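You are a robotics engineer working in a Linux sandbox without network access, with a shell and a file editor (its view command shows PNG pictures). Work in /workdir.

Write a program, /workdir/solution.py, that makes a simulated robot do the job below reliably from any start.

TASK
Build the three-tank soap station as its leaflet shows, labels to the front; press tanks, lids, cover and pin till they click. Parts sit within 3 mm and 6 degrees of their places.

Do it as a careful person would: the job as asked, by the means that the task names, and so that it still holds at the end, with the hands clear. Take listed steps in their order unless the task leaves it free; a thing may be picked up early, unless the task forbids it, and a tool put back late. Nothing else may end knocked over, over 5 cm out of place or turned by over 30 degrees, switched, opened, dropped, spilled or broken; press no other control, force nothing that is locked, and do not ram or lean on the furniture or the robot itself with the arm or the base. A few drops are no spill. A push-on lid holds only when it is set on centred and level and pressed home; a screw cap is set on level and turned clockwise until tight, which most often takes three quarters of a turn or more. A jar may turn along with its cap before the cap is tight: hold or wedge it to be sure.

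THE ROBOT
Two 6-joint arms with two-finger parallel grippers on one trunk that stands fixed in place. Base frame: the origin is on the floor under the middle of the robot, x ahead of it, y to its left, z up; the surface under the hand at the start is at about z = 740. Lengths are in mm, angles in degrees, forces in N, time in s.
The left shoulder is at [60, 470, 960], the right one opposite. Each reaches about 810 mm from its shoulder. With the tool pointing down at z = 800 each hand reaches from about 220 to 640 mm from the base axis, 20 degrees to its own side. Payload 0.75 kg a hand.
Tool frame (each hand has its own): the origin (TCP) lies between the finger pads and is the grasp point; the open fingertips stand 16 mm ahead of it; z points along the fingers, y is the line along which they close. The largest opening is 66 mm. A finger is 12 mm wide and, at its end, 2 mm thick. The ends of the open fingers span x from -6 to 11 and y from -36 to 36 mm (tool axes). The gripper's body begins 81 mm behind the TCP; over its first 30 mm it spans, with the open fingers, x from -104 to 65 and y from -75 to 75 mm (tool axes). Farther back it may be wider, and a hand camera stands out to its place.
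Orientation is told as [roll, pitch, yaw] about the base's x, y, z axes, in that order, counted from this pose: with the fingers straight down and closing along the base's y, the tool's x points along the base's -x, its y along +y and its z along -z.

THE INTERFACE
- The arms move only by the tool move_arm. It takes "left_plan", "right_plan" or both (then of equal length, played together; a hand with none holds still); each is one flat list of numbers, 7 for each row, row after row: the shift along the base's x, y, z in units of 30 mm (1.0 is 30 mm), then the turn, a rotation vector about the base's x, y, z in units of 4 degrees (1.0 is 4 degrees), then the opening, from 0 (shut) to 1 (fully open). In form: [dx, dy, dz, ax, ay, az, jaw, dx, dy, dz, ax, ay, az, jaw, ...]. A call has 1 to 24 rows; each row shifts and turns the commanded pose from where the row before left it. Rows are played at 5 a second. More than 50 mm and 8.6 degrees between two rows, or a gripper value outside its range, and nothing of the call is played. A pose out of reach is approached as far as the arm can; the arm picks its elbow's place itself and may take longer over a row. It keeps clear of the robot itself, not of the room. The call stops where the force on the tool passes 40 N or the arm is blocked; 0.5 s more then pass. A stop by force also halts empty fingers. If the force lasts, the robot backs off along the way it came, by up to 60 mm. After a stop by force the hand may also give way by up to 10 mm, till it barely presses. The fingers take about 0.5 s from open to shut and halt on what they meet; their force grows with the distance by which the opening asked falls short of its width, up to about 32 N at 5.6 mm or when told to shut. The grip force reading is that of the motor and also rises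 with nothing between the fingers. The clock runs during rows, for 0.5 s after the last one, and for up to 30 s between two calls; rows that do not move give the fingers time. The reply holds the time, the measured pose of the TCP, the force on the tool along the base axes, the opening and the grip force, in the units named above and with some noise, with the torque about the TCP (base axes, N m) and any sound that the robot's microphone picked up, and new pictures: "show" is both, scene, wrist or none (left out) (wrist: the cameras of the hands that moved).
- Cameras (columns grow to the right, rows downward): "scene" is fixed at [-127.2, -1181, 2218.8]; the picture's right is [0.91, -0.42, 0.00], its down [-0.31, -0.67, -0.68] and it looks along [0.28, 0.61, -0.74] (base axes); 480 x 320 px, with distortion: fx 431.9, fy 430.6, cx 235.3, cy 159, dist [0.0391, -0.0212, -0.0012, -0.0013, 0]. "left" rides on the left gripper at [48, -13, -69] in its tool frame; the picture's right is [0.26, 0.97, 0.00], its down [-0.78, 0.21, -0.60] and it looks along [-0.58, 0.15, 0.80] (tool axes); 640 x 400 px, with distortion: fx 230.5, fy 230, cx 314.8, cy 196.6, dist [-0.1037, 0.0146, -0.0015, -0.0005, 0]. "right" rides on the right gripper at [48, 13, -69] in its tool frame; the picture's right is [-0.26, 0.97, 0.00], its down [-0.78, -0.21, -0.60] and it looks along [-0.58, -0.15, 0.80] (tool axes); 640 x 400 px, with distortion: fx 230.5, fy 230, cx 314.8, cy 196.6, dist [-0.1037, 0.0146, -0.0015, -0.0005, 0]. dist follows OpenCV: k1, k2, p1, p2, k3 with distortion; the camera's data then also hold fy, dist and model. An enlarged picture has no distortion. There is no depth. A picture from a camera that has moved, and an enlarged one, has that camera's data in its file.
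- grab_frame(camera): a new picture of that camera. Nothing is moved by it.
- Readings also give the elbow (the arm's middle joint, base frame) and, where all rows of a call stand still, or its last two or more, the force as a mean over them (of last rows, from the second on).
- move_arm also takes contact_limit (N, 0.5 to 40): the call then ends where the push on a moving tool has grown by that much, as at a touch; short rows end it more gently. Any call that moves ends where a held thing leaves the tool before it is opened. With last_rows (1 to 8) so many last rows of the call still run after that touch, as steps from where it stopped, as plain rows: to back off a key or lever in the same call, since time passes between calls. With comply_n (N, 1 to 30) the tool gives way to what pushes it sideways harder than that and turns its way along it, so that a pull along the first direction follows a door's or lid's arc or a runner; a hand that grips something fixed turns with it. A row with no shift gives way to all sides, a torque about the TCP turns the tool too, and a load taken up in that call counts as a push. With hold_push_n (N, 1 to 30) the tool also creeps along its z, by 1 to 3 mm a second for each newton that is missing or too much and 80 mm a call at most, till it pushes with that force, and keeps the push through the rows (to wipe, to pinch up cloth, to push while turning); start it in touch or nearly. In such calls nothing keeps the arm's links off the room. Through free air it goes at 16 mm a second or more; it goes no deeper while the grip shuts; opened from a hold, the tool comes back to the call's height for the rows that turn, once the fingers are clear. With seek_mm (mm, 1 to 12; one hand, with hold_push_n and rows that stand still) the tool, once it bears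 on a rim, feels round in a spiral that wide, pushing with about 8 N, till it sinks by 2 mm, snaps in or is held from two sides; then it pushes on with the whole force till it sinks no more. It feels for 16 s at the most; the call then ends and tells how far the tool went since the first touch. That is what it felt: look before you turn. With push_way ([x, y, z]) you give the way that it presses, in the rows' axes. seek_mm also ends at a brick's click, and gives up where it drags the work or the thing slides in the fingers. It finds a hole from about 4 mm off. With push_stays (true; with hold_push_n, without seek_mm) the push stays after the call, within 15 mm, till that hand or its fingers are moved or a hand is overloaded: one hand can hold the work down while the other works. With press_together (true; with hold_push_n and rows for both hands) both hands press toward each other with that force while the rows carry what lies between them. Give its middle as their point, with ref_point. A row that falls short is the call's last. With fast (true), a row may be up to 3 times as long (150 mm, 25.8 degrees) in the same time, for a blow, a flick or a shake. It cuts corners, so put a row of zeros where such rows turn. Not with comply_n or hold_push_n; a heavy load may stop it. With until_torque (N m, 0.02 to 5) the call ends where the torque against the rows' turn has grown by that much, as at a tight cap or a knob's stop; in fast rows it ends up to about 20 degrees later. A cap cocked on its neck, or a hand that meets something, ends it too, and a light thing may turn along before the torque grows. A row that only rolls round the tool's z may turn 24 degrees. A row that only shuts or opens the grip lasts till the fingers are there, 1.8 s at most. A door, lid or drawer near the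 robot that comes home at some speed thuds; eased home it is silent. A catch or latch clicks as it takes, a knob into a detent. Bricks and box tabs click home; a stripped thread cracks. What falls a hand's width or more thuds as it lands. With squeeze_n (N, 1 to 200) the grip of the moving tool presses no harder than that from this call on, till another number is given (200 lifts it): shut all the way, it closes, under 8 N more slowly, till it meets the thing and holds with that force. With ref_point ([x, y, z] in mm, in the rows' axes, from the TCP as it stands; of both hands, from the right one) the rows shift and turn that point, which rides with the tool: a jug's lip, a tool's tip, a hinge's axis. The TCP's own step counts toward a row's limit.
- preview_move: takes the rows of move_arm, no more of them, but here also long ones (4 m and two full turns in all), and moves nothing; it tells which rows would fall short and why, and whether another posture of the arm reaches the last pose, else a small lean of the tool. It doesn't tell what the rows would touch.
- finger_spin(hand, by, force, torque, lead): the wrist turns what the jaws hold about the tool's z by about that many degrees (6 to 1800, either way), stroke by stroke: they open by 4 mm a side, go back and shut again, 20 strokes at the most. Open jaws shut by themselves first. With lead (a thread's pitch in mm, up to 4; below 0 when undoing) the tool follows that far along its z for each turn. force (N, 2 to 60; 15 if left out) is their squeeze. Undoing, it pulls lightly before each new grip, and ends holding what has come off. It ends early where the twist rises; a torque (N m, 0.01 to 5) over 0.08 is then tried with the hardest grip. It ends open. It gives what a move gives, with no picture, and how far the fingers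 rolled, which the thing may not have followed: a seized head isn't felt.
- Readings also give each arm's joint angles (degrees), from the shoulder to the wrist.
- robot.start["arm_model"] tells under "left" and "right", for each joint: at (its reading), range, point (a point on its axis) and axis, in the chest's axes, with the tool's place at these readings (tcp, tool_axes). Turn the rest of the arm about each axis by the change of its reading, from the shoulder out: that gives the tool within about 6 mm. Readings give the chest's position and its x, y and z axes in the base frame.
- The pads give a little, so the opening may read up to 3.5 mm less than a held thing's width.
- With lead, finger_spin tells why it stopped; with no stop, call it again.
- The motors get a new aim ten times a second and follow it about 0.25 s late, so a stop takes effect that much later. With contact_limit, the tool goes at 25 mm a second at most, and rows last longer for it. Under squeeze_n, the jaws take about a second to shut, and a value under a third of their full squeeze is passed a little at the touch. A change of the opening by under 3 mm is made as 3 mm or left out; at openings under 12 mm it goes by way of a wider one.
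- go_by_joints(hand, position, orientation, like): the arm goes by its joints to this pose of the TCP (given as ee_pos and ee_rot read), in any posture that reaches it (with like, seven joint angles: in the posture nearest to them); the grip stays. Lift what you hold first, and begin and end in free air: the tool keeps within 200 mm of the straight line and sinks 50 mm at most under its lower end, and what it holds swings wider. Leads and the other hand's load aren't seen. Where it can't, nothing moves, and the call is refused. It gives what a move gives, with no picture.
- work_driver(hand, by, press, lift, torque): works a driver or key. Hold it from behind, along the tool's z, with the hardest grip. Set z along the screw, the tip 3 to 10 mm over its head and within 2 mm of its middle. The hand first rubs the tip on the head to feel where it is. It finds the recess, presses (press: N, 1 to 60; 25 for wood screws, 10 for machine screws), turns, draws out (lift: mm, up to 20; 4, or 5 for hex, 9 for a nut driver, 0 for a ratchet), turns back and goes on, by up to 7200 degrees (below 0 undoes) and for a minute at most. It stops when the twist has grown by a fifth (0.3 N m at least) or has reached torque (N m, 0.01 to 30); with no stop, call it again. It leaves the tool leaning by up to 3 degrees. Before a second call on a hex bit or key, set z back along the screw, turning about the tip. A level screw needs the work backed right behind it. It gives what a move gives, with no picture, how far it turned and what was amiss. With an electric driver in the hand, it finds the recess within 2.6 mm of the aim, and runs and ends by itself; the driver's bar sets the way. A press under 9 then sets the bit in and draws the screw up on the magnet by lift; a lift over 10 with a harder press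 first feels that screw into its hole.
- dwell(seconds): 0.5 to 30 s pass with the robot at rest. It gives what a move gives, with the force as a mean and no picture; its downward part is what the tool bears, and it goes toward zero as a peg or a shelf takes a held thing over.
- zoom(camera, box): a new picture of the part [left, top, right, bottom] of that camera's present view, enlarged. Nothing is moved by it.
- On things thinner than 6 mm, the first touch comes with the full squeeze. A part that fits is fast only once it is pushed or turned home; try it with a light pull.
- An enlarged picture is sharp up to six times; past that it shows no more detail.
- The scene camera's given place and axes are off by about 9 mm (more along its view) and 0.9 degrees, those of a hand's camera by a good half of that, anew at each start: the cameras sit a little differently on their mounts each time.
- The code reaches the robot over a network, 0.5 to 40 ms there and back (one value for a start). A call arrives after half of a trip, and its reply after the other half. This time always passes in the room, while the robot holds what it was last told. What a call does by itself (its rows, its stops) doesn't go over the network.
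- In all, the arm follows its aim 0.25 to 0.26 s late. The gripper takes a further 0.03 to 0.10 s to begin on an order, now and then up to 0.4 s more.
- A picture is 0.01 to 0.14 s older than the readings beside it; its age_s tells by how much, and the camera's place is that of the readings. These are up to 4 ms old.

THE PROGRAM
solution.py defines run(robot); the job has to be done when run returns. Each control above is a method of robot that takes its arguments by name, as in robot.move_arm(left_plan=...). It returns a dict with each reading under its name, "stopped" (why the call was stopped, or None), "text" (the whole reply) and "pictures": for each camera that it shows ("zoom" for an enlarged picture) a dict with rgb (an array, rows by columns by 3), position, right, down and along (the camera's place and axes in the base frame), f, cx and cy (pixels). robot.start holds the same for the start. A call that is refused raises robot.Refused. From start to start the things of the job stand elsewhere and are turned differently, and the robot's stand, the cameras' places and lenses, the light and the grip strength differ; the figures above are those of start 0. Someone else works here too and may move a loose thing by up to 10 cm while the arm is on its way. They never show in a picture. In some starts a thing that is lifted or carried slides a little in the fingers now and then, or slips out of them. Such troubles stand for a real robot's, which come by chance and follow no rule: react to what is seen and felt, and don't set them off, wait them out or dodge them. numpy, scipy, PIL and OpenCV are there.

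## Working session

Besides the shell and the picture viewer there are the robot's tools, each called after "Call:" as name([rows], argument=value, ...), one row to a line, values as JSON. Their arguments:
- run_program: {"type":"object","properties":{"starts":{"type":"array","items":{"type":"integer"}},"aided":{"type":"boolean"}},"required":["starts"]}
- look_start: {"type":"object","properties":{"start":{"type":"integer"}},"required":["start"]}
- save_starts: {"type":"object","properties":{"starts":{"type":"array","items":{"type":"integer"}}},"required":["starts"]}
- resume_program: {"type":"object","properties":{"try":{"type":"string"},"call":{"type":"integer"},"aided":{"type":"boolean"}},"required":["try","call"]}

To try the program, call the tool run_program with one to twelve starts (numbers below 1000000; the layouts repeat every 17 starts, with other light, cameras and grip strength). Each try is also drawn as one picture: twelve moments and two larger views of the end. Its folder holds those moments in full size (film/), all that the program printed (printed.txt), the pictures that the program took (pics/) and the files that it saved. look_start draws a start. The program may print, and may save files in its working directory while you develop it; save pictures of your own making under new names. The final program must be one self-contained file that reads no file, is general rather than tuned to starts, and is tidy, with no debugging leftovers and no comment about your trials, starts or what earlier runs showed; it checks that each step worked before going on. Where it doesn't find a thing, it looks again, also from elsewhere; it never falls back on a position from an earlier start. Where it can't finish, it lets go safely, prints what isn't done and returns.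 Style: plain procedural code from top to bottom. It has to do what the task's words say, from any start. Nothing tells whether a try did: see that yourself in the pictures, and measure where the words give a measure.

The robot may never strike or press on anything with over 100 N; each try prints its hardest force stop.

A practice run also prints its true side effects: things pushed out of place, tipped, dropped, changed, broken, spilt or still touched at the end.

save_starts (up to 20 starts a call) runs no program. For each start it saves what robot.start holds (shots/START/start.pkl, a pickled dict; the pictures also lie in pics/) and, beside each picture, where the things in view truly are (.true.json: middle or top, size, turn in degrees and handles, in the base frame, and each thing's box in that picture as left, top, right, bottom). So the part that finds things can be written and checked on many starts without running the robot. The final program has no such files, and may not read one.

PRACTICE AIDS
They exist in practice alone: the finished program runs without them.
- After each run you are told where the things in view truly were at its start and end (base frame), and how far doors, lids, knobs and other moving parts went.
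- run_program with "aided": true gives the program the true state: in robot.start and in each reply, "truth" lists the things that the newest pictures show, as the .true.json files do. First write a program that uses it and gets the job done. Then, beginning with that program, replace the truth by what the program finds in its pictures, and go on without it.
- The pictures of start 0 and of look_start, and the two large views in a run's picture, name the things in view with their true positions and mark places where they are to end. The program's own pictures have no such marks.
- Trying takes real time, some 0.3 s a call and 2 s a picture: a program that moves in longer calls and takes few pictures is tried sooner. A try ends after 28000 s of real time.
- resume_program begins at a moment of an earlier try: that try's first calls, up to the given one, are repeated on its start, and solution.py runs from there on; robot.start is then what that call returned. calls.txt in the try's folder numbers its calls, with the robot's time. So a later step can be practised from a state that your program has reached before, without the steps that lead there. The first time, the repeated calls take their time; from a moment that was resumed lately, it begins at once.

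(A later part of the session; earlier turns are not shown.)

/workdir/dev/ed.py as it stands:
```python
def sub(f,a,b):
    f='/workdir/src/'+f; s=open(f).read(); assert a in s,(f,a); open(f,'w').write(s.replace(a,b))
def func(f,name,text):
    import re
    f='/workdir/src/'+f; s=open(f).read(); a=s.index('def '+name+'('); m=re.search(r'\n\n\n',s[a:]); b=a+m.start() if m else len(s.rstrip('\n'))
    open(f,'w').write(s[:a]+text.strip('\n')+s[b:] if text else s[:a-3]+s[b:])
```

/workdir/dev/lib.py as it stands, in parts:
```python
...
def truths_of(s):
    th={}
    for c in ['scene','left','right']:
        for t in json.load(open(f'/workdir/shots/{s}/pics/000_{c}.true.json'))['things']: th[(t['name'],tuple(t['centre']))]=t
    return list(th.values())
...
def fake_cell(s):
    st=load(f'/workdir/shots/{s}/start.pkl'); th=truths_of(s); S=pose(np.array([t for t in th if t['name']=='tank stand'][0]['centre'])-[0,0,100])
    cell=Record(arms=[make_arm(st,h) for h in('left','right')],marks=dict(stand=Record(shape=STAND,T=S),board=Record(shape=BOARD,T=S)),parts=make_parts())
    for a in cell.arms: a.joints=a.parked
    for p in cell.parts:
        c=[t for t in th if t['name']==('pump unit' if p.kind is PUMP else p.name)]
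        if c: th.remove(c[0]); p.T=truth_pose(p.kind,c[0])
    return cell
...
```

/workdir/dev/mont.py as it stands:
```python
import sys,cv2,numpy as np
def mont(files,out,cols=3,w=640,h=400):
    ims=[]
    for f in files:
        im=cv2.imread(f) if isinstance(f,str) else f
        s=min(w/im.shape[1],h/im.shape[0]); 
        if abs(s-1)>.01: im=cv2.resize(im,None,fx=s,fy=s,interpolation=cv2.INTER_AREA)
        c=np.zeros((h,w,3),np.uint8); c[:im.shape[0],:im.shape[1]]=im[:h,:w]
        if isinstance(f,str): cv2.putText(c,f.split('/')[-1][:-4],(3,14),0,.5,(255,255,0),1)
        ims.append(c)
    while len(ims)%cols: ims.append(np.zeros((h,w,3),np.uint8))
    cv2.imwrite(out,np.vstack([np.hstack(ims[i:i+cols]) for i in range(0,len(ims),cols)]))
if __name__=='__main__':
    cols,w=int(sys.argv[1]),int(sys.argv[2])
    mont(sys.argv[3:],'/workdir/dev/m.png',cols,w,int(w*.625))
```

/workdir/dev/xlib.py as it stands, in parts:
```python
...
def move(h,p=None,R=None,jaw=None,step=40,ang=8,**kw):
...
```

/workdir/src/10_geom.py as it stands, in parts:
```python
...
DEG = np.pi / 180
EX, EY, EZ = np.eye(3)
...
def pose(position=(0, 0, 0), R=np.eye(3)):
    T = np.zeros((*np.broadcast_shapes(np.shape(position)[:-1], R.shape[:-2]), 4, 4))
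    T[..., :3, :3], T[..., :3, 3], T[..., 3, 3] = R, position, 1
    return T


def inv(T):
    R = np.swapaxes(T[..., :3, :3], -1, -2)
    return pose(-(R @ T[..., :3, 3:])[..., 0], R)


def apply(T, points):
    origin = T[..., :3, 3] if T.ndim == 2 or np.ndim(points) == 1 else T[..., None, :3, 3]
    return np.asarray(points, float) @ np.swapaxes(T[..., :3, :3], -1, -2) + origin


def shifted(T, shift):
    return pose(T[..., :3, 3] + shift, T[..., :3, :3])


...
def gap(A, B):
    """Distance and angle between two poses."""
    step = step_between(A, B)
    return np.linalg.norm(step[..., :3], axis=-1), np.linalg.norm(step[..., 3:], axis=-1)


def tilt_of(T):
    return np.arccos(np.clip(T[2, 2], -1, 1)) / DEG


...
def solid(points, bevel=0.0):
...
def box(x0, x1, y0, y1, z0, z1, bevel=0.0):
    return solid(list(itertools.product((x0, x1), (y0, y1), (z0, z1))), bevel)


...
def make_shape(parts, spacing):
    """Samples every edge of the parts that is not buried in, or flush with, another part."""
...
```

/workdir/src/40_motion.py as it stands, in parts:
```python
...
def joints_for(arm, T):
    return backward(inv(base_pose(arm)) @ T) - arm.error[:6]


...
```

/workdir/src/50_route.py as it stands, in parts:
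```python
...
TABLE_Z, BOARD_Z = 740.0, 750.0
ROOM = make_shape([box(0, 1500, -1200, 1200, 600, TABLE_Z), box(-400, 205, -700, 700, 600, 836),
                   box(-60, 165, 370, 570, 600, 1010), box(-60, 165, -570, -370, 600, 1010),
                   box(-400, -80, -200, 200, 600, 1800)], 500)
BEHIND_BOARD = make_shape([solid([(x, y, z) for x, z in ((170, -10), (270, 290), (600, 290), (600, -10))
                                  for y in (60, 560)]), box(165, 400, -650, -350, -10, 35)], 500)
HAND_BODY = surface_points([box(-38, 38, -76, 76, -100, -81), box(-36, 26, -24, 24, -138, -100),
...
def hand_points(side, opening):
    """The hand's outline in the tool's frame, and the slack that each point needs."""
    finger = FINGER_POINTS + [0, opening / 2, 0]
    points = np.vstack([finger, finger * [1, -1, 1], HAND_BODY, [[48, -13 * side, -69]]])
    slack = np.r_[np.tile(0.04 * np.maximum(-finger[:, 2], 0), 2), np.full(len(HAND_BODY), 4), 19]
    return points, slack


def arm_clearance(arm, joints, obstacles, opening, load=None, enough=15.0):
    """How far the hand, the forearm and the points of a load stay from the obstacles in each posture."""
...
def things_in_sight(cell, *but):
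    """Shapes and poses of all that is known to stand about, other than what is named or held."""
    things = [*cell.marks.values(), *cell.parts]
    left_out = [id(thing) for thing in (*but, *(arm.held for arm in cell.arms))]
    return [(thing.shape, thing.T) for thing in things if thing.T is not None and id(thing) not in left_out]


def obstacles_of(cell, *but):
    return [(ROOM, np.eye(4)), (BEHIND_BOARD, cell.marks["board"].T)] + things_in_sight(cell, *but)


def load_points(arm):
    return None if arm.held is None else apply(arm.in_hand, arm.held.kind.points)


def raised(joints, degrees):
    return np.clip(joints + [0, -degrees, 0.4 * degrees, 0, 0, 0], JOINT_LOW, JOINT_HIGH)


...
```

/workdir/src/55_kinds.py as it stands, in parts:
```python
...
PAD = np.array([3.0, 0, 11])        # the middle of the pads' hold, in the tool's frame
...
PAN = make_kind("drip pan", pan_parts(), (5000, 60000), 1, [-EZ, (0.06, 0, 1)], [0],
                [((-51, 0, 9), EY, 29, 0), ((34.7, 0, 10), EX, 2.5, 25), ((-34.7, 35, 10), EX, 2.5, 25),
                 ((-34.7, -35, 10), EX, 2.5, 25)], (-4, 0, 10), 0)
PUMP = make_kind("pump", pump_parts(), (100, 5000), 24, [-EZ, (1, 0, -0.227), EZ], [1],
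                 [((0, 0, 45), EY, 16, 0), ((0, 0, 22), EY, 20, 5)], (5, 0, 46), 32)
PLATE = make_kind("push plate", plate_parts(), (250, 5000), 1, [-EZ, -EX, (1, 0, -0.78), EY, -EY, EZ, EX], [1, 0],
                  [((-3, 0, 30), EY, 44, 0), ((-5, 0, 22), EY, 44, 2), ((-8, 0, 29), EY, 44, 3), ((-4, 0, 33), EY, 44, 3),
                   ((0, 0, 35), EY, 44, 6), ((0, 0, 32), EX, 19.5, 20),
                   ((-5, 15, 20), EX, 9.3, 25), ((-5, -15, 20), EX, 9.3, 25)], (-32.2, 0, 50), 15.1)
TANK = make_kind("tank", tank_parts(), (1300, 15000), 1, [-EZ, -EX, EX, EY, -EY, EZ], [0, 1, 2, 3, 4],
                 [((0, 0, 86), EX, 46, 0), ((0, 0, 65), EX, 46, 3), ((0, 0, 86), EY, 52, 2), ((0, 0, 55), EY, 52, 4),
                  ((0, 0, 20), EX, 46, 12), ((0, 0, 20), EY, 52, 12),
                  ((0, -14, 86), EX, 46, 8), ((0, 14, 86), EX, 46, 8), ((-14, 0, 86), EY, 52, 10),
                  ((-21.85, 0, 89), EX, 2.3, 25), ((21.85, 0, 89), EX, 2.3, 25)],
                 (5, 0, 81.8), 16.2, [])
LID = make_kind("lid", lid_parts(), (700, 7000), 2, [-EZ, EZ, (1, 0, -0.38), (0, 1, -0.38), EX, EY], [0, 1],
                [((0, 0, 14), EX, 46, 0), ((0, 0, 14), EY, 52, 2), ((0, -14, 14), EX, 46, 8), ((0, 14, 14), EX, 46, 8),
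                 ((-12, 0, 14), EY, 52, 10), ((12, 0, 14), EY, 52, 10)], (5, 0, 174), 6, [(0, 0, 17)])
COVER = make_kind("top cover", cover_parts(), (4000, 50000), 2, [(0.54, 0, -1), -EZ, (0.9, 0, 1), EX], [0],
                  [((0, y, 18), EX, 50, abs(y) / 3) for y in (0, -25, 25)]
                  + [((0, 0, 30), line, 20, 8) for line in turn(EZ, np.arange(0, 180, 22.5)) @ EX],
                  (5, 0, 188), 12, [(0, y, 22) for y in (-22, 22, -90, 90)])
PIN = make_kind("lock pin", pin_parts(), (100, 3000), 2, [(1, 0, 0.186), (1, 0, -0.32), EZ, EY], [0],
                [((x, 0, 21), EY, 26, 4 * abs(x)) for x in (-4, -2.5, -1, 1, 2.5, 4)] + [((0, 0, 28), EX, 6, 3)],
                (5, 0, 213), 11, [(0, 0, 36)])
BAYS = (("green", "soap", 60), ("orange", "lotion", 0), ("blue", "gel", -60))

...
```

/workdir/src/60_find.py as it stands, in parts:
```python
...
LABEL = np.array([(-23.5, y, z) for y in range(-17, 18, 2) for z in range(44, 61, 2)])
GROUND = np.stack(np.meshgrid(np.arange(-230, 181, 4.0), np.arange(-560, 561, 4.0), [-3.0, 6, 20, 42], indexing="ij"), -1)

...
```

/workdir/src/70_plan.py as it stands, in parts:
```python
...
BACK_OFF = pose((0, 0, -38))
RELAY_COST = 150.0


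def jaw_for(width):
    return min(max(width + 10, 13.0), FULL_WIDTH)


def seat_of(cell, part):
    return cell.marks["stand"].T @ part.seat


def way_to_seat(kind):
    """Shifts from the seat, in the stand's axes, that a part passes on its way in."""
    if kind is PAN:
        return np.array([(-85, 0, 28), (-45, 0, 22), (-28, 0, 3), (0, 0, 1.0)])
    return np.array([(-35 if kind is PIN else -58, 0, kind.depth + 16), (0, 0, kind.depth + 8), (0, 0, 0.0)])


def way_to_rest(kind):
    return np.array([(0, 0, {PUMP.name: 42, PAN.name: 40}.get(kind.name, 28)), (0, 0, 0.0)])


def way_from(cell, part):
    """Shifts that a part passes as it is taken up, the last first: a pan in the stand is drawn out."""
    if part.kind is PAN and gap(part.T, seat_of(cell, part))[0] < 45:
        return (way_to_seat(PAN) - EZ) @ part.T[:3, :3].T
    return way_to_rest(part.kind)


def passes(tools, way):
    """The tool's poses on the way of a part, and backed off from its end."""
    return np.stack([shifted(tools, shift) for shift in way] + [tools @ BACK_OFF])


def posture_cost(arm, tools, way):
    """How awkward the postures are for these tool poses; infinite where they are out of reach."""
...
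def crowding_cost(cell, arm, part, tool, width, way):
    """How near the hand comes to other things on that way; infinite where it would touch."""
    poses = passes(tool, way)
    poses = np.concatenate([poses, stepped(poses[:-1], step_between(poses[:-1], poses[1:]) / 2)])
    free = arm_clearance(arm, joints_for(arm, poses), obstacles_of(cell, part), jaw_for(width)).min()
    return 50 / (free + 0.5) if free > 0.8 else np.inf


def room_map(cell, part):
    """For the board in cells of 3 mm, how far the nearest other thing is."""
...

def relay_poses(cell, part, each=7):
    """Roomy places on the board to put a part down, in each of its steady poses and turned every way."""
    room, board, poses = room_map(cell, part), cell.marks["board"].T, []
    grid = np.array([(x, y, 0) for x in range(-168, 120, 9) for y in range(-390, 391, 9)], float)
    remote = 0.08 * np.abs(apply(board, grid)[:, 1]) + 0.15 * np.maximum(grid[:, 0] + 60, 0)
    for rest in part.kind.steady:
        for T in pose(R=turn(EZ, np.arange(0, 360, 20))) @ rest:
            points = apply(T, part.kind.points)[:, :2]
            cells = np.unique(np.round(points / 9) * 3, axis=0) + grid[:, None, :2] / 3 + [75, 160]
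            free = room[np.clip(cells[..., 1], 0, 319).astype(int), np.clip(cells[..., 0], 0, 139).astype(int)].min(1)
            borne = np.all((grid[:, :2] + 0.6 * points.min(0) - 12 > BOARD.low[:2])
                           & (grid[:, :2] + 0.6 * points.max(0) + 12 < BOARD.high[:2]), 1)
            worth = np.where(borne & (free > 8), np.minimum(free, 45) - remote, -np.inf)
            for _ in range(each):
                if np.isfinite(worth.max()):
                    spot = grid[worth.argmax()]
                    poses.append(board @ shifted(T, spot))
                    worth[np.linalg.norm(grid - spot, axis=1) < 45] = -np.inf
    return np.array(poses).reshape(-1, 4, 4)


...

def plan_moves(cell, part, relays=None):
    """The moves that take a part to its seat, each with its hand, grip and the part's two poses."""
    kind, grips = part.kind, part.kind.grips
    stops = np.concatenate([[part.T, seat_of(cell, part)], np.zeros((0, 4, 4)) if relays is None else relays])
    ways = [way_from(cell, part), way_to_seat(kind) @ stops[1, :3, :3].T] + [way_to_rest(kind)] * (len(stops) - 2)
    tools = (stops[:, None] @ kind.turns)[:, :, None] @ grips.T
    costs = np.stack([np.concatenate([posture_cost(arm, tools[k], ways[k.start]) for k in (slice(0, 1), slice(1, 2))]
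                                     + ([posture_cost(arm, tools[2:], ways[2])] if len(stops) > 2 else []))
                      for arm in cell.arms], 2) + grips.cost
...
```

View /workdir/dev/m.png

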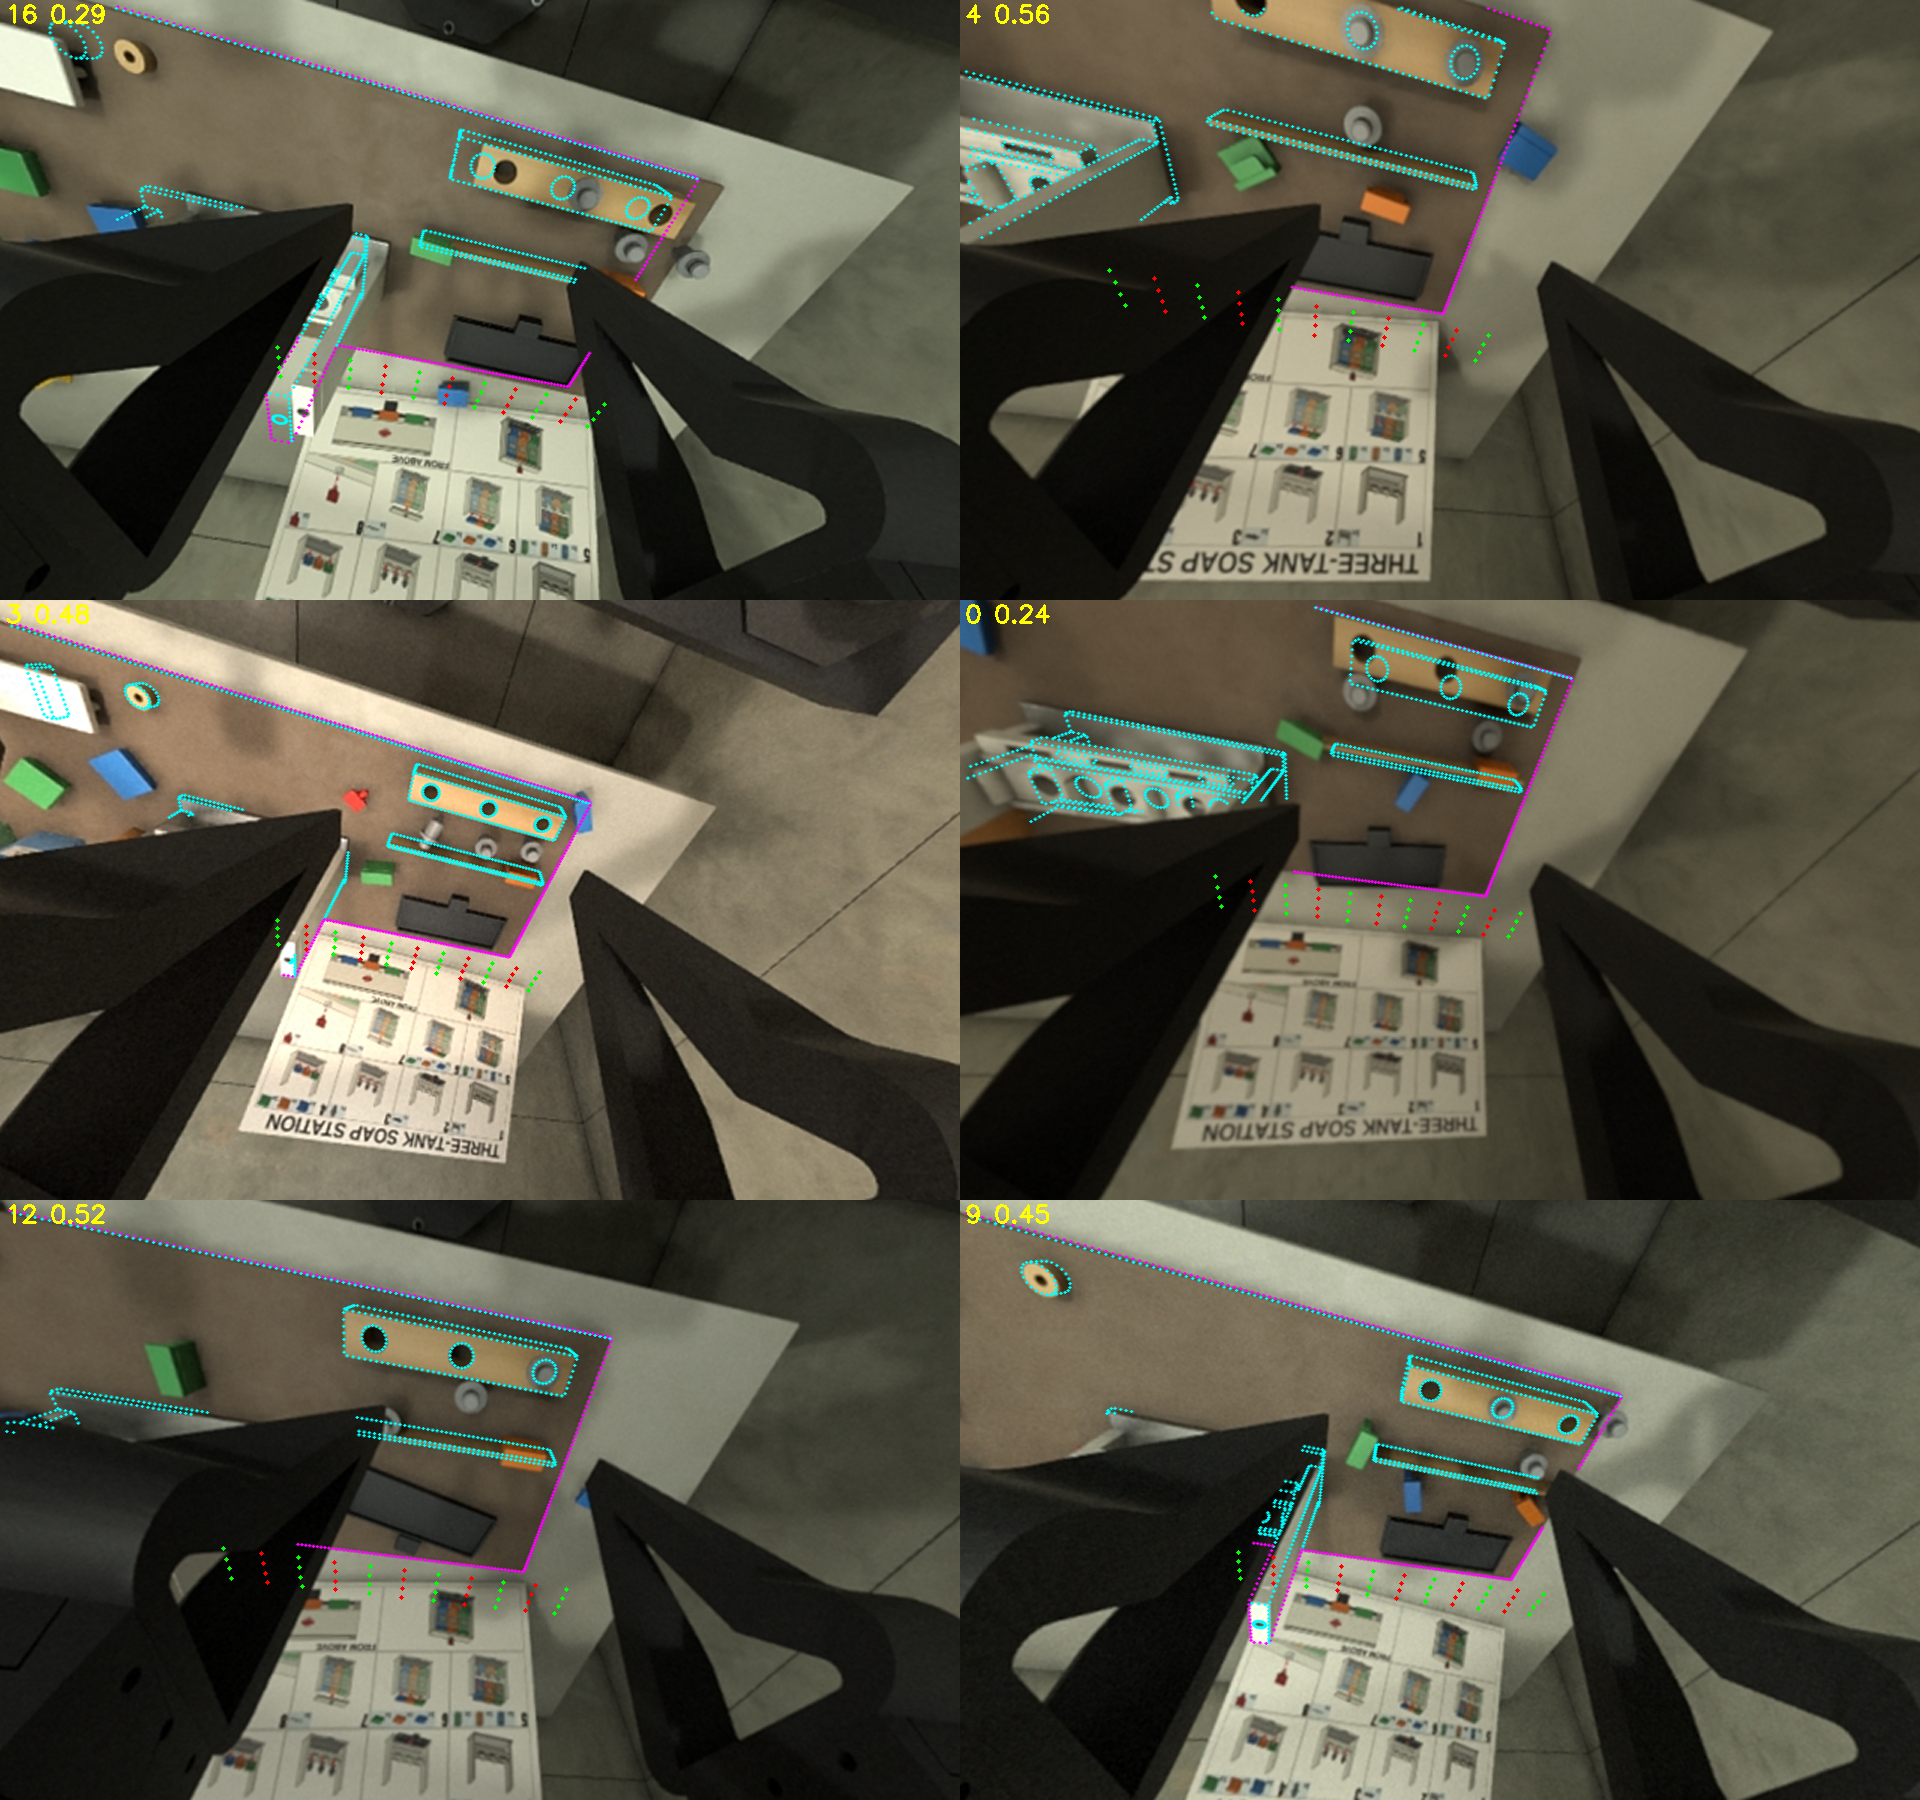

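```bash
cd /workdir; cat > /tmp/e.py <<'E'
exec(open('/workdir/dev/ed.py').read())
sub('50_route.py','''BEHIND_BOARD = make_shape([solid([(x, y, z) for x, z in ((170, -10), (270, 290), (600, 290), (600, -10))
                                  for y in (60, 560)]), box(165, 400, -650, -350, -10, 35)], 500)''',
'''LEAFLET = make_shape([solid([(x, y, z) for x, z in ((0, -10), (100, 290), (400, 290), (400, -10)) for y in (30, 560)])], 500)
CLOTH = make_shape([box(0, 250, -650, -350, -10, 35)], 500)''')
func('50_route.py','obstacles_of','''
def obstacles_of(cell, *but):
    """All that the arms keep clear of. Leaflet and cloth begin behind the board, and behind any part there."""
    board, obstacles = cell.marks["board"].T, [(ROOM, np.eye(4))]
    corners = np.vstack([(0, 0, 0)] + [apply(inv(board) @ part.T, part.shape.corners[::3])
                                       for part in cell.parts if part.T is not None])
    for shape in (LEAFLET, CLOTH):
        before = corners[(corners[:, 1] > shape.low[1]) & (corners[:, 1] < shape.high[1]), 0]
        obstacles.append((shape, board @ pose((before.max(initial=145) + 20) * EX)))
    return obstacles + things_in_sight(cell, *but)
''')
sub('55_kinds.py','''((-5, 15, 20), EX, 9.3, 25), ((-5, -15, 20), EX, 9.3, 25)]''','''((-5, 15, 20), EX, 9.3, 25), ((-5, -15, 20), EX, 9.3, 25),
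                   ((-5, 0, 18), EZ, 36, 15), ((-5, 12, 18), EZ, 36, 20), ((-5, -12, 18), EZ, 36, 20)]''')
sub('55_kinds.py','''((0, 0, 20), EX, 46, 12), ((0, 0, 20), EY, 52, 12),''','''((0, 0, 20), EX, 46, 12), ((0, 0, 20), EY, 52, 12), ((14, 0, 92), EY, 52, 20), ((14, 0, 7), EY, 52, 25),''')
sub('55_kinds.py','''+ [((0, 0, 28), EX, 6, 3)]''','''
                + [((x, 0, 18), EY, 26, 8 + 4 * abs(x)) for x in (-3, -1.5, 1.5, 3)]
                + [((0, 0, 28), EX, 6, 3), ((-1, 0, 18), EZ, 36, 30), ((1, 0, 18), EZ, 36, 30)]''')
sub('55_kinds.py','''for x in (-4, -2.5, -1, 1, 2.5, 4)] 
''','''for x in (-4, -2.5, -1, 1, 2.5, 4)]
''')
sub('55_kinds.py','BAYS = (("green", "soap", 60), ("orange", "lotion", 0), ("blue", "gel", -60))','BAYS = (("orange", "lotion", 0), ("green", "soap", 60), ("blue", "gel", -60))')
sub('60_find.py','np.arange(-230, 181, 4.0)','np.arange(-230, 215, 4.0)')
sub('70_plan.py','''def relay_poses(cell, part, each=7):
    """Roomy places on the board to put a part down, in each of its steady poses and turned every way."""
    room, board, poses = room_map(cell, part), cell.marks["board"].T, []
    grid = np.array([(x, y, 0) for x in range(-168, 120, 9) for y in range(-390, 391, 9)], float)
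''','''def relay_poses(cell, part, each=7, taboo=()):
    """Roomy places on the board to put a part down, in each of its steady poses and turned every way."""
    room, board, poses = room_map(cell, part), cell.marks["board"].T, []
    grid = np.array([(x, y, 0) for x in range(-168, 120, 9) for y in range(-390, 391, 9)], float)
    for middle, radius in taboo:
        grid = grid[np.linalg.norm((apply(board, grid) - middle)[:, :2], axis=1) > radius]
''')
sub('70_plan.py','if np.isfinite(worth.max()):','if np.isfinite(worth.max(initial=-np.inf)):')
s=open('/workdir/src/70_plan.py').read(); s=s[:s.index('def plan_moves')]+'''def cheapest_way_out(costs):
    """One hold from the first stop to any stop past the second."""
    total = costs[0] + costs[2:]
    if np.isfinite(total).any():
        stop, hold = np.unravel_index(total.argmin(), total.shape)
        return [(0, stop + 2, hold)]
    return None


def hold_costs(cell, part, tools, ways):
    """What it costs to hold the part at each stop, turned each way, by each hand and grip."""
    grips = part.kind.grips
    costs = np.stack([np.concatenate([posture_cost(arm, tools[stops], way) for stops, way in
                                      zip((slice(0, 1), slice(1, 2), slice(2, None)), ways)]) for arm in cell.arms], 2)
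    lowest = np.array([(hand_points(0, jaw_for(width))[0][::3] @ tools[2:, :, g, 2, :3, None])[..., 0].min(-1)
                       for g, width in enumerate(grips.width)]).transpose(1, 2, 0) + tools[2:, ..., 2, 3]
    costs[2:] += np.where(lowest > BOARD_Z + 0.5, 0, np.inf)[:, :, None]
    for hand, grip, stop, penalty in part.shunned:
        costs[stop, :, hand] += penalty * np.exp(-(gap(grips.T, grip)[1] / 25) ** 2)
    return costs + grips.cost + FAIR_CROWDING


def search_moves(cell, part, relays, choose):
    """The best moves over these relay poses, each with its hand, grip and end. Crowding is checked as needed."""
    kind, grips = part.kind, part.kind.grips
    stops = np.array([part.T, seat_of(cell, part), *relays])
    ways = [way_from(cell, part), way_to_seat(kind) @ stops[1, :3, :3].T] + [way_to_rest(kind)] * len(relays)
    tools = (stops[:, None] @ kind.turns)[:, :, None] @ grips.T
    costs, checked = hold_costs(cell, part, tools, ways), set()
    least = costs.min(1)
    while len(checked) < 4000 and (chain := choose(least.reshape(len(stops), -1))):
        moves, sure = [], True
        for start, end, hold in chain:
            hand, g = divmod(hold, len(grips.T))
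            twists = [costs[stop, :, hand, g].argmin() for stop in (start, end)]
            for stop, twist in zip((start, end), twists):
                if (stop, twist, hold) not in checked:
                    checked.add((stop, twist, hold))
                    crowding = crowding_cost(cell, cell.arms[hand], part, tools[stop, twist, g], grips.width[g], ways[stop])
                    costs[stop, twist, hand, g] += crowding - FAIR_CROWDING
                    least[stop, hand, g] = costs[stop, :, hand, g].min()
                    sure = sure and crowding < FAIR_CROWDING + 1
            moves.append(Record(arm=cell.arms[hand], grip=grips.T[g], width=grips.width[g], final=end == 1,
                                twist=kind.turns[twists[0]], end=stops[end] @ kind.turns[twists[1]]))
        if sure:
            return moves
    return None


def plan_moves(cell, part):
    return (search_moves(cell, part, [], cheapest_chain)
            or search_moves(cell, part, relay_poses(cell, part), cheapest_chain))


def plan_clearing(cell, part):
    """A loose part that keeps this one from being taken or seated, and a move that puts it out of the way."""
    front = shifted(seat_of(cell, part), way_to_seat(part.kind)[0])
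    ends = apply(np.array([part.T, front]), part.shape.centre)
    loose = [other for other in cell.parts if other is not part and other.T is not None and not other.fitted]
    loose.sort(key=lambda other: np.linalg.norm(apply(other.T, other.shape.centre) - ends[:, None], axis=-1).min())
    rest = list(cell.parts)
    for other in loose[:7]:
        rest = [one for one in rest if one is not other]
        if moves := plan_moves(Record(**{**vars(cell), "parts": rest}), part):
            stops = [*ends, *(apply(move.end, part.shape.centre) for move in moves)]
            taboo = [(stop, part.shape.radius + other.shape.radius + 25) for stop in stops]
            if moves := search_moves(cell, other, relay_poses(cell, other, 7, taboo), cheapest_way_out):
                return other, moves[0]
            rest.append(other)
    return None
'''
s=s.replace('RELAY_COST = 150.0\n','RELAY_COST = 150.0\nFAIR_CROWDING = 8.0\n')
open('/workdir/src/70_plan.py','w').write(s)
E
python3 /tmp/e.py; cat > dev/t_plan.py <<'E'
exec(open('/workdir/dev/lib.py').read())
def d(m):
    T=m.end@m.grip; return '%s%d/%d'%(m.arm.hand[0].upper(),m.width,np.arccos(np.clip(-T[2,2],-1,1))/DEG+.5)
for s in map(int,sys.argv[1:]):
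    cell=fake_cell(s); out=[]; t0=time.time()
    for kind in (PAN,PUMP,PLATE,TANK,LID,COVER,PIN):
      while todo:=[p for p in cell.parts if p.kind is kind and not p.done and p.T is not None]:
        p=min(todo,key=lambda p:p.failures)
        t=time.time(); m=plan_moves(cell,p)
        if m is None:
            p.failures+=1
            if p.failures==1: continue
            c=plan_clearing(cell,p)
            if c and p.failures<6: c[0].T=c[1].end; out.append('[clear %s %s]'%(c[0].name,d(c[1]))); continue
        out.append(p.name.split()[-1]+p.name[0]*(kind in(TANK,LID,PLATE))+('*' if tilt_of(p.T)>45 else '')+':'+('NONE' if m is None else '>'.join(map(d,m)))+('(%.0fs)'%(time.time()-t) if time.time()-t>12 else ''))
        p.T=seat_of(cell,p); p.done=p.fitted=True
    print(s,' '.join(out),'%.0fs'%(time.time()-t0),flush=True)
E
export OMP_NUM_THREADS=1 OPENBLAS_NUM_THREADS=1; (python3 dev/t_plan.py 0 1 2 3 4 6 > /tmp/p1.txt 2>&1 &  python3 dev/t_plan.py 9 11 12 15 16 > /tmp/p2.txt 2>&1; wait); cat /tmp/p1.txt /tmp/p2.txt
```

```text
0 pan:L29/20 pump:L16/50 pump:L16/27>L16/80(19s) pump:R16/30 plateo:L44/30 plateg:L44/10>L44/30 plateb:L44/30>R44/20 tankl:R46/30 tanks*:R52/90>R46/30 tankg:R46/30 lidl:R46/30 lids:R46/40 lidg:R46/10 cover:R50/40 pin*:NONE(56s) 158s
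1 pan:L29/0>R29/20 pump:L16/60 pump:L16/27>R16/70 pump:R16/30 plateo:L44/60 plateg:R44/30 plateb:L44/10>R44/60 tankl:R46/30 tanks:R46/40 tankg:R46/30 lidl:R46/40 lids:R46/40 lidg:R46/50 cover:R50/40 pin*:NONE(15s) 54s
2 pan:L29/0>R29/20 pump:L16/60 pump:L16/27>R16/70 pump:L16/37>R16/80 plateo:L44/50 plateg:L44/50 plateb:L44/20>R44/20 tankl:R46/30 tanks*:R52/90>L46/30 tankg:R46/30 lidl:R46/20 lids:R46/40 lidg:R46/20 cover:R50/40 pin*:NONE(16s) 60s
3 pan:L29/30 pump:L16/50 pump:L16/48>L16/70 pump*:L20/13>R16/70 plateo:L44/50 plateg:L19/20>L44/60 plateb:L44/20>R44/20 tanks:R52/20>L46/40 tankg:R46/40 tankl*:NONE(20s) lidl:R52/60 lids:R46/30>L46/40 lidg:R52/30>R46/40 cover:R20/50 pin*:L26/80 53s
4 pan:L29/30>R29/20 pump:R16/50 pump:R16/30 pump:L16/27>R16/70 plateo:L44/20>R44/10 plateg*:NONE plateb*:NONE tankl*:R52/40>R46/20 tanks:R46/30 tankg:R46/20 lidl:R46/10 lids:R46/40 lidg:R52/0>R46/30 cover:R50/40 pin*:R26/100 48s
6 [clear gel lid R46/10] pan:L2/0>R29/10 pump:L16/40 pump:R16/30 pump:R16/30 plateo:L44/10>R44/10 plateg:L44/30 plateb*:L44/60>R44/20 tankl:R46/30 tanks*:R52/90>R46/20 tankg:R46/30 lidl:R46/20 lids:R46/40 lidg:R46/20 cover:R50/40 pin*:R26/100 24s
9 pan:L29/0>R29/20 pump:L16/39>R16/40 pump:L16/48>L16/70 pump:L16/39>R16/70 plateo:L44/10>R44/60 plateg:L44/20>L44/50 plateb:L44/20>R44/60 tankl*:R52/80>R46/40 tanks:R2/40 tankg:R46/30 lidl:R52/40 lids:R46/50>L46/50 lidg:R52/0>R46/40 cover:R20/40 pin*:R26/70 47s
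11 [clear gel lid R46/10] pan:L2/0>R29/0>R29/10 pump:L16/40 pump:R16/30 pump:R16/30 plateo:L44/10>R44/10 plateg:L19/30>R44/20 plateb*:L44/70>R44/20 tankl*:R52/0>R52/40>R46/30 tanks*:R52/80>R46/20 tankg:R46/30 lidl:R46/30 lids:R46/40 lidg:R46/30 cover:R50/40 pin*:R26/100 47s
12 [clear green push plate R44/10] pan:L29/20>L29/20>R29/20 pump:R16/50 pump:R16/40 pump:R16/30 plateo:L44/10>R44/10 plateg:R44/0>R44/20 plateb*:L44/70>R44/60 tankl:R46/30 tanks*:R52/60>R46/30 tankg:R46/20 lidl:R46/40 lids:R46/40 lidg:R46/20 cover:R50/40 pin*:R26/70 26s
15 [clear green push plate R44/40] pan:L29/10>R29/20 pump*:L16/15>R16/50 pump:L16/37>R16/30 pump:R16/30 plateo:L44/10>R44/10 plateg:R44/20 plateb:L44/20>R44/20 tankl:R52/30 tanks:R2/40 tankg:R46/30 lidl:R52/30 lids:R46/40 lidg:R46/20 cover:R50/40 pin*:R26/90 26s
16 pan:L29/0>R29/20 pump:L16/60 pump:L16/27>R16/70 pump:L16/27>R16/80 plateo:L44/50 plateg:L19/20>L44/50 plateb*:L44/50>R44/60 tankl:R46/30 tanks:R46/40 tankg:R46/30 lidl:R46/40 lids:R46/40 lidg:R46/50 cover:R50/40 pin*:NONE(14s) 59s
```

```bash
cd /workdir; export OMP_NUM_THREADS=1 OPENBLAS_NUM_THREADS=1; cat > dev/t_why.py <<'E'
exec(open('/workdir/dev/lib.py').read())
import collections
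def why(cell,p,T,way):
    names=['room','leaflet','cloth']+[n for n in cell.marks]+[q.name for q in cell.parts if q is not p and q.T is not None]
    for arm in cell.arms:
        tools=(T@p.kind.turns[:2])[:,None]@p.kind.grips.T; c=posture_cost(arm,tools,way); rows=[]
        for s,g in np.argwhere(np.isfinite(c)):
            q=joints_for(arm,passes(tools[s,g],way)); cl=[arm_clearance(arm,q,[o],jaw_for(p.kind.grips.width[g])).min() for o in obstacles_of(cell,p)]
            G=p.kind.grips.T[g]
            rows.append((min(cl),'%.1f %s w%d tilt%d seat%d at%s'%(min(cl),names[np.argmin(cl)],p.kind.grips.width[g],180-tilt_of(tools[s,g]),180-tilt_of(G),apply(G,PAD).round())))
        print(' ',arm.hand,len(rows),' | '.join(r for _,r in sorted(rows)[::-1][:N]))
N=7
for a in sys.argv[1:]:
    s,i,*done=map(int,a.split(','))
    cell=fake_cell(s)
    for p in cell.parts[:i]+[cell.parts[k] for k in done]: p.T=seat_of(cell,p)
    p=cell.parts[i]; print(s,p.name,p.T[:3,3]-cell.marks['stand'].T[:3,3],p.T[:3,2]); why(cell,p,p.T,way_to_rest(p.kind))
E
python3 dev/t_why.py 0,14 1,14 16,14 4,5 4,6 3,7,8,9; python3 - <<'E'
exec(open('/workdir/dev/lib.py').read())
for s in range(17): print(s,[(t['centre'],t['yaw'],t['tilt']) for t in truths_of(s) if 'pin' in t['name']],end=' ')
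E
```

```text
0 lock pin [ -34.62 -189.1     9.4 ] [-0.64  0.74 -0.18]
  left 0 
  right 634 3.1 board w26 tilt19 seat120 at[-4.  0. 21.] | 3.1 board w26 tilt19 seat120 at[ 4.  0. 21.] | 3.1 board w26 tilt19 seat120 at[-4.  0. 21.] | 3.1 board w26 tilt19 seat120 at[ 4.  0. 21.] | 2.7 board w26 tilt29 seat130 at[ 4.  0. 21.] | 2.7 board w26 tilt29 seat130 at[-4.  0. 21.] | 2.7 board w26 tilt19 seat120 at[-3.  0. 18.]
1 lock pin [-190.59 -330.56   -6.71] [-0.48  0.82  0.3 ]
  left 0 
  right 614 -1.4 board w26 tilt2 seat69 at[-4.  0. 21.] | -1.4 board w26 tilt2 seat69 at[ 4.  0. 21.] | -1.4 board w26 tilt2 seat70 at[-4.  0. 21.] | -1.4 board w26 tilt2 seat70 at[ 4.  0. 21.] | -2.1 board w26 tilt7 seat79 at[-4.  0. 21.] | -2.1 board w26 tilt7 seat79 at[ 4.  0. 21.] | -2.1 board w26 tilt7 seat80 at[ 4.  0. 21.]
16 lock pin [-202.39 -173.66   -0.6 ] [-0.03 -0.98 -0.18]
  left 0 
  right 500 -1.5 board w26 tilt0 seat99 at[-4.  0. 21.] | -1.5 board w26 tilt0 seat99 at[ 4.  0. 21.] | -1.5 board w26 tilt0 seat99 at[ 4.  0. 21.] | -1.5 board w26 tilt0 seat99 at[-4.  0. 21.] | -1.6 board w26 tilt9 seat109 at[-4.  0. 21.] | -1.6 board w26 tilt9 seat109 at[ 4.  0. 21.] | -1.7 board w26 tilt10 seat90 at[-4.  0. 21.]
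4 green push plate [-37.56 174.42   9.8 ] [0.81 0.59 0.  ]
  left 0 
  right 60 -7.9 stand w44 tilt40 seat130 at[-3.  0. 30.] | -8.2 stand w44 tilt40 seat130 at[-8.  0. 29.] | -8.3 stand w44 tilt50 seat140 at[-8.  0. 29.] | -8.4 stand w44 tilt50 seat140 at[-4.  0. 33.] | -8.6 stand w44 tilt30 seat120 at[-4.  0. 33.] | -8.7 stand w44 tilt59 seat150 at[ 0.  0. 35.] | -8.9 stand w44 tilt50 seat140 at[-3.  0. 30.]
4 blue push plate [-111.39  443.66   -0.2 ] [ 0.97 -0.26  0.  ]
  left 65 -4.8 board w44 tilt9 seat99 at[-5.  0. 22.] | -4.8 board w44 tilt9 seat80 at[-5.  0. 22.] | -4.8 board w44 tilt9 seat99 at[-8.  0. 29.] | -4.8 board w44 tilt0 seat90 at[ 0.  0. 35.] | -4.8 board w44 tilt0 seat89 at[ 0.  0. 35.] | -4.8 board w44 tilt19 seat69 at[-3.  0. 30.] | -4.9 board w44 tilt19 seat69 at[-4.  0. 33.]
  right 0 
3 lotion tank [  35.46 -156.15   23.  ] [ 0.97 -0.24  0.  ]
  left 0 
  right 54 -9.2 stand w52 tilt50 seat140 at[14.  0.  7.] | -9.7 stand w52 tilt40 seat130 at[14.  0. 92.] | -9.9 stand w52 tilt59 seat150 at[14.  0.  7.] | -10.0 stand w52 tilt60 seat150 at[14.  0.  7.] | -10.1 stand w52 tilt30 seat120 at[ 0.  0. 55.] | -10.1 stand w52 tilt30 seat120 at[14.  0.  7.] | -10.1 stand w52 tilt9 seat99 at[14.  0.  7.]
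0 [([399.0, -226.0, 756.0], 41.0, 100)] 1 [([296.0, -366.0, 748.0], 30.0, 81)] 2 [([295.0, -302.0, 748.0], 33.0, 81)] 3 [([440.0, 115.0, 756.0], 52.0, 100)] 4 [([375.0, -210.0, 756.0], 45.0, 100)] 5 [([372.0, 65.0, 756.0], -59.0, 100)] 6 [([425.0, -306.0, 756.0], -50.0, 100)] 7 [([413.0, -219.0, 756.0], 89.0, 100)] 8 [([446.0, -162.0, 756.0], -28.0, 100)] 9 [([562.0, -182.0, 756.0], 172.0, 100)] 10 [([315.0, -144.0, 756.0], -11.0, 100)] 11 [([299.0, 20.0, 756.0], 117.0, 100)] 12 [([298.0, -265.0, 749.0], 112.0, 72)] 13 [([346.0, 180.0, 756.0], -46.0, 100)] 14 [([357.0, 62.0, 756.0], 68.0, 100)] 15 [([410.0, -137.0, 756.0], 129.0, 100)] 16 [([292.0, -241.0, 746.0], 178.0, 100)] 
```

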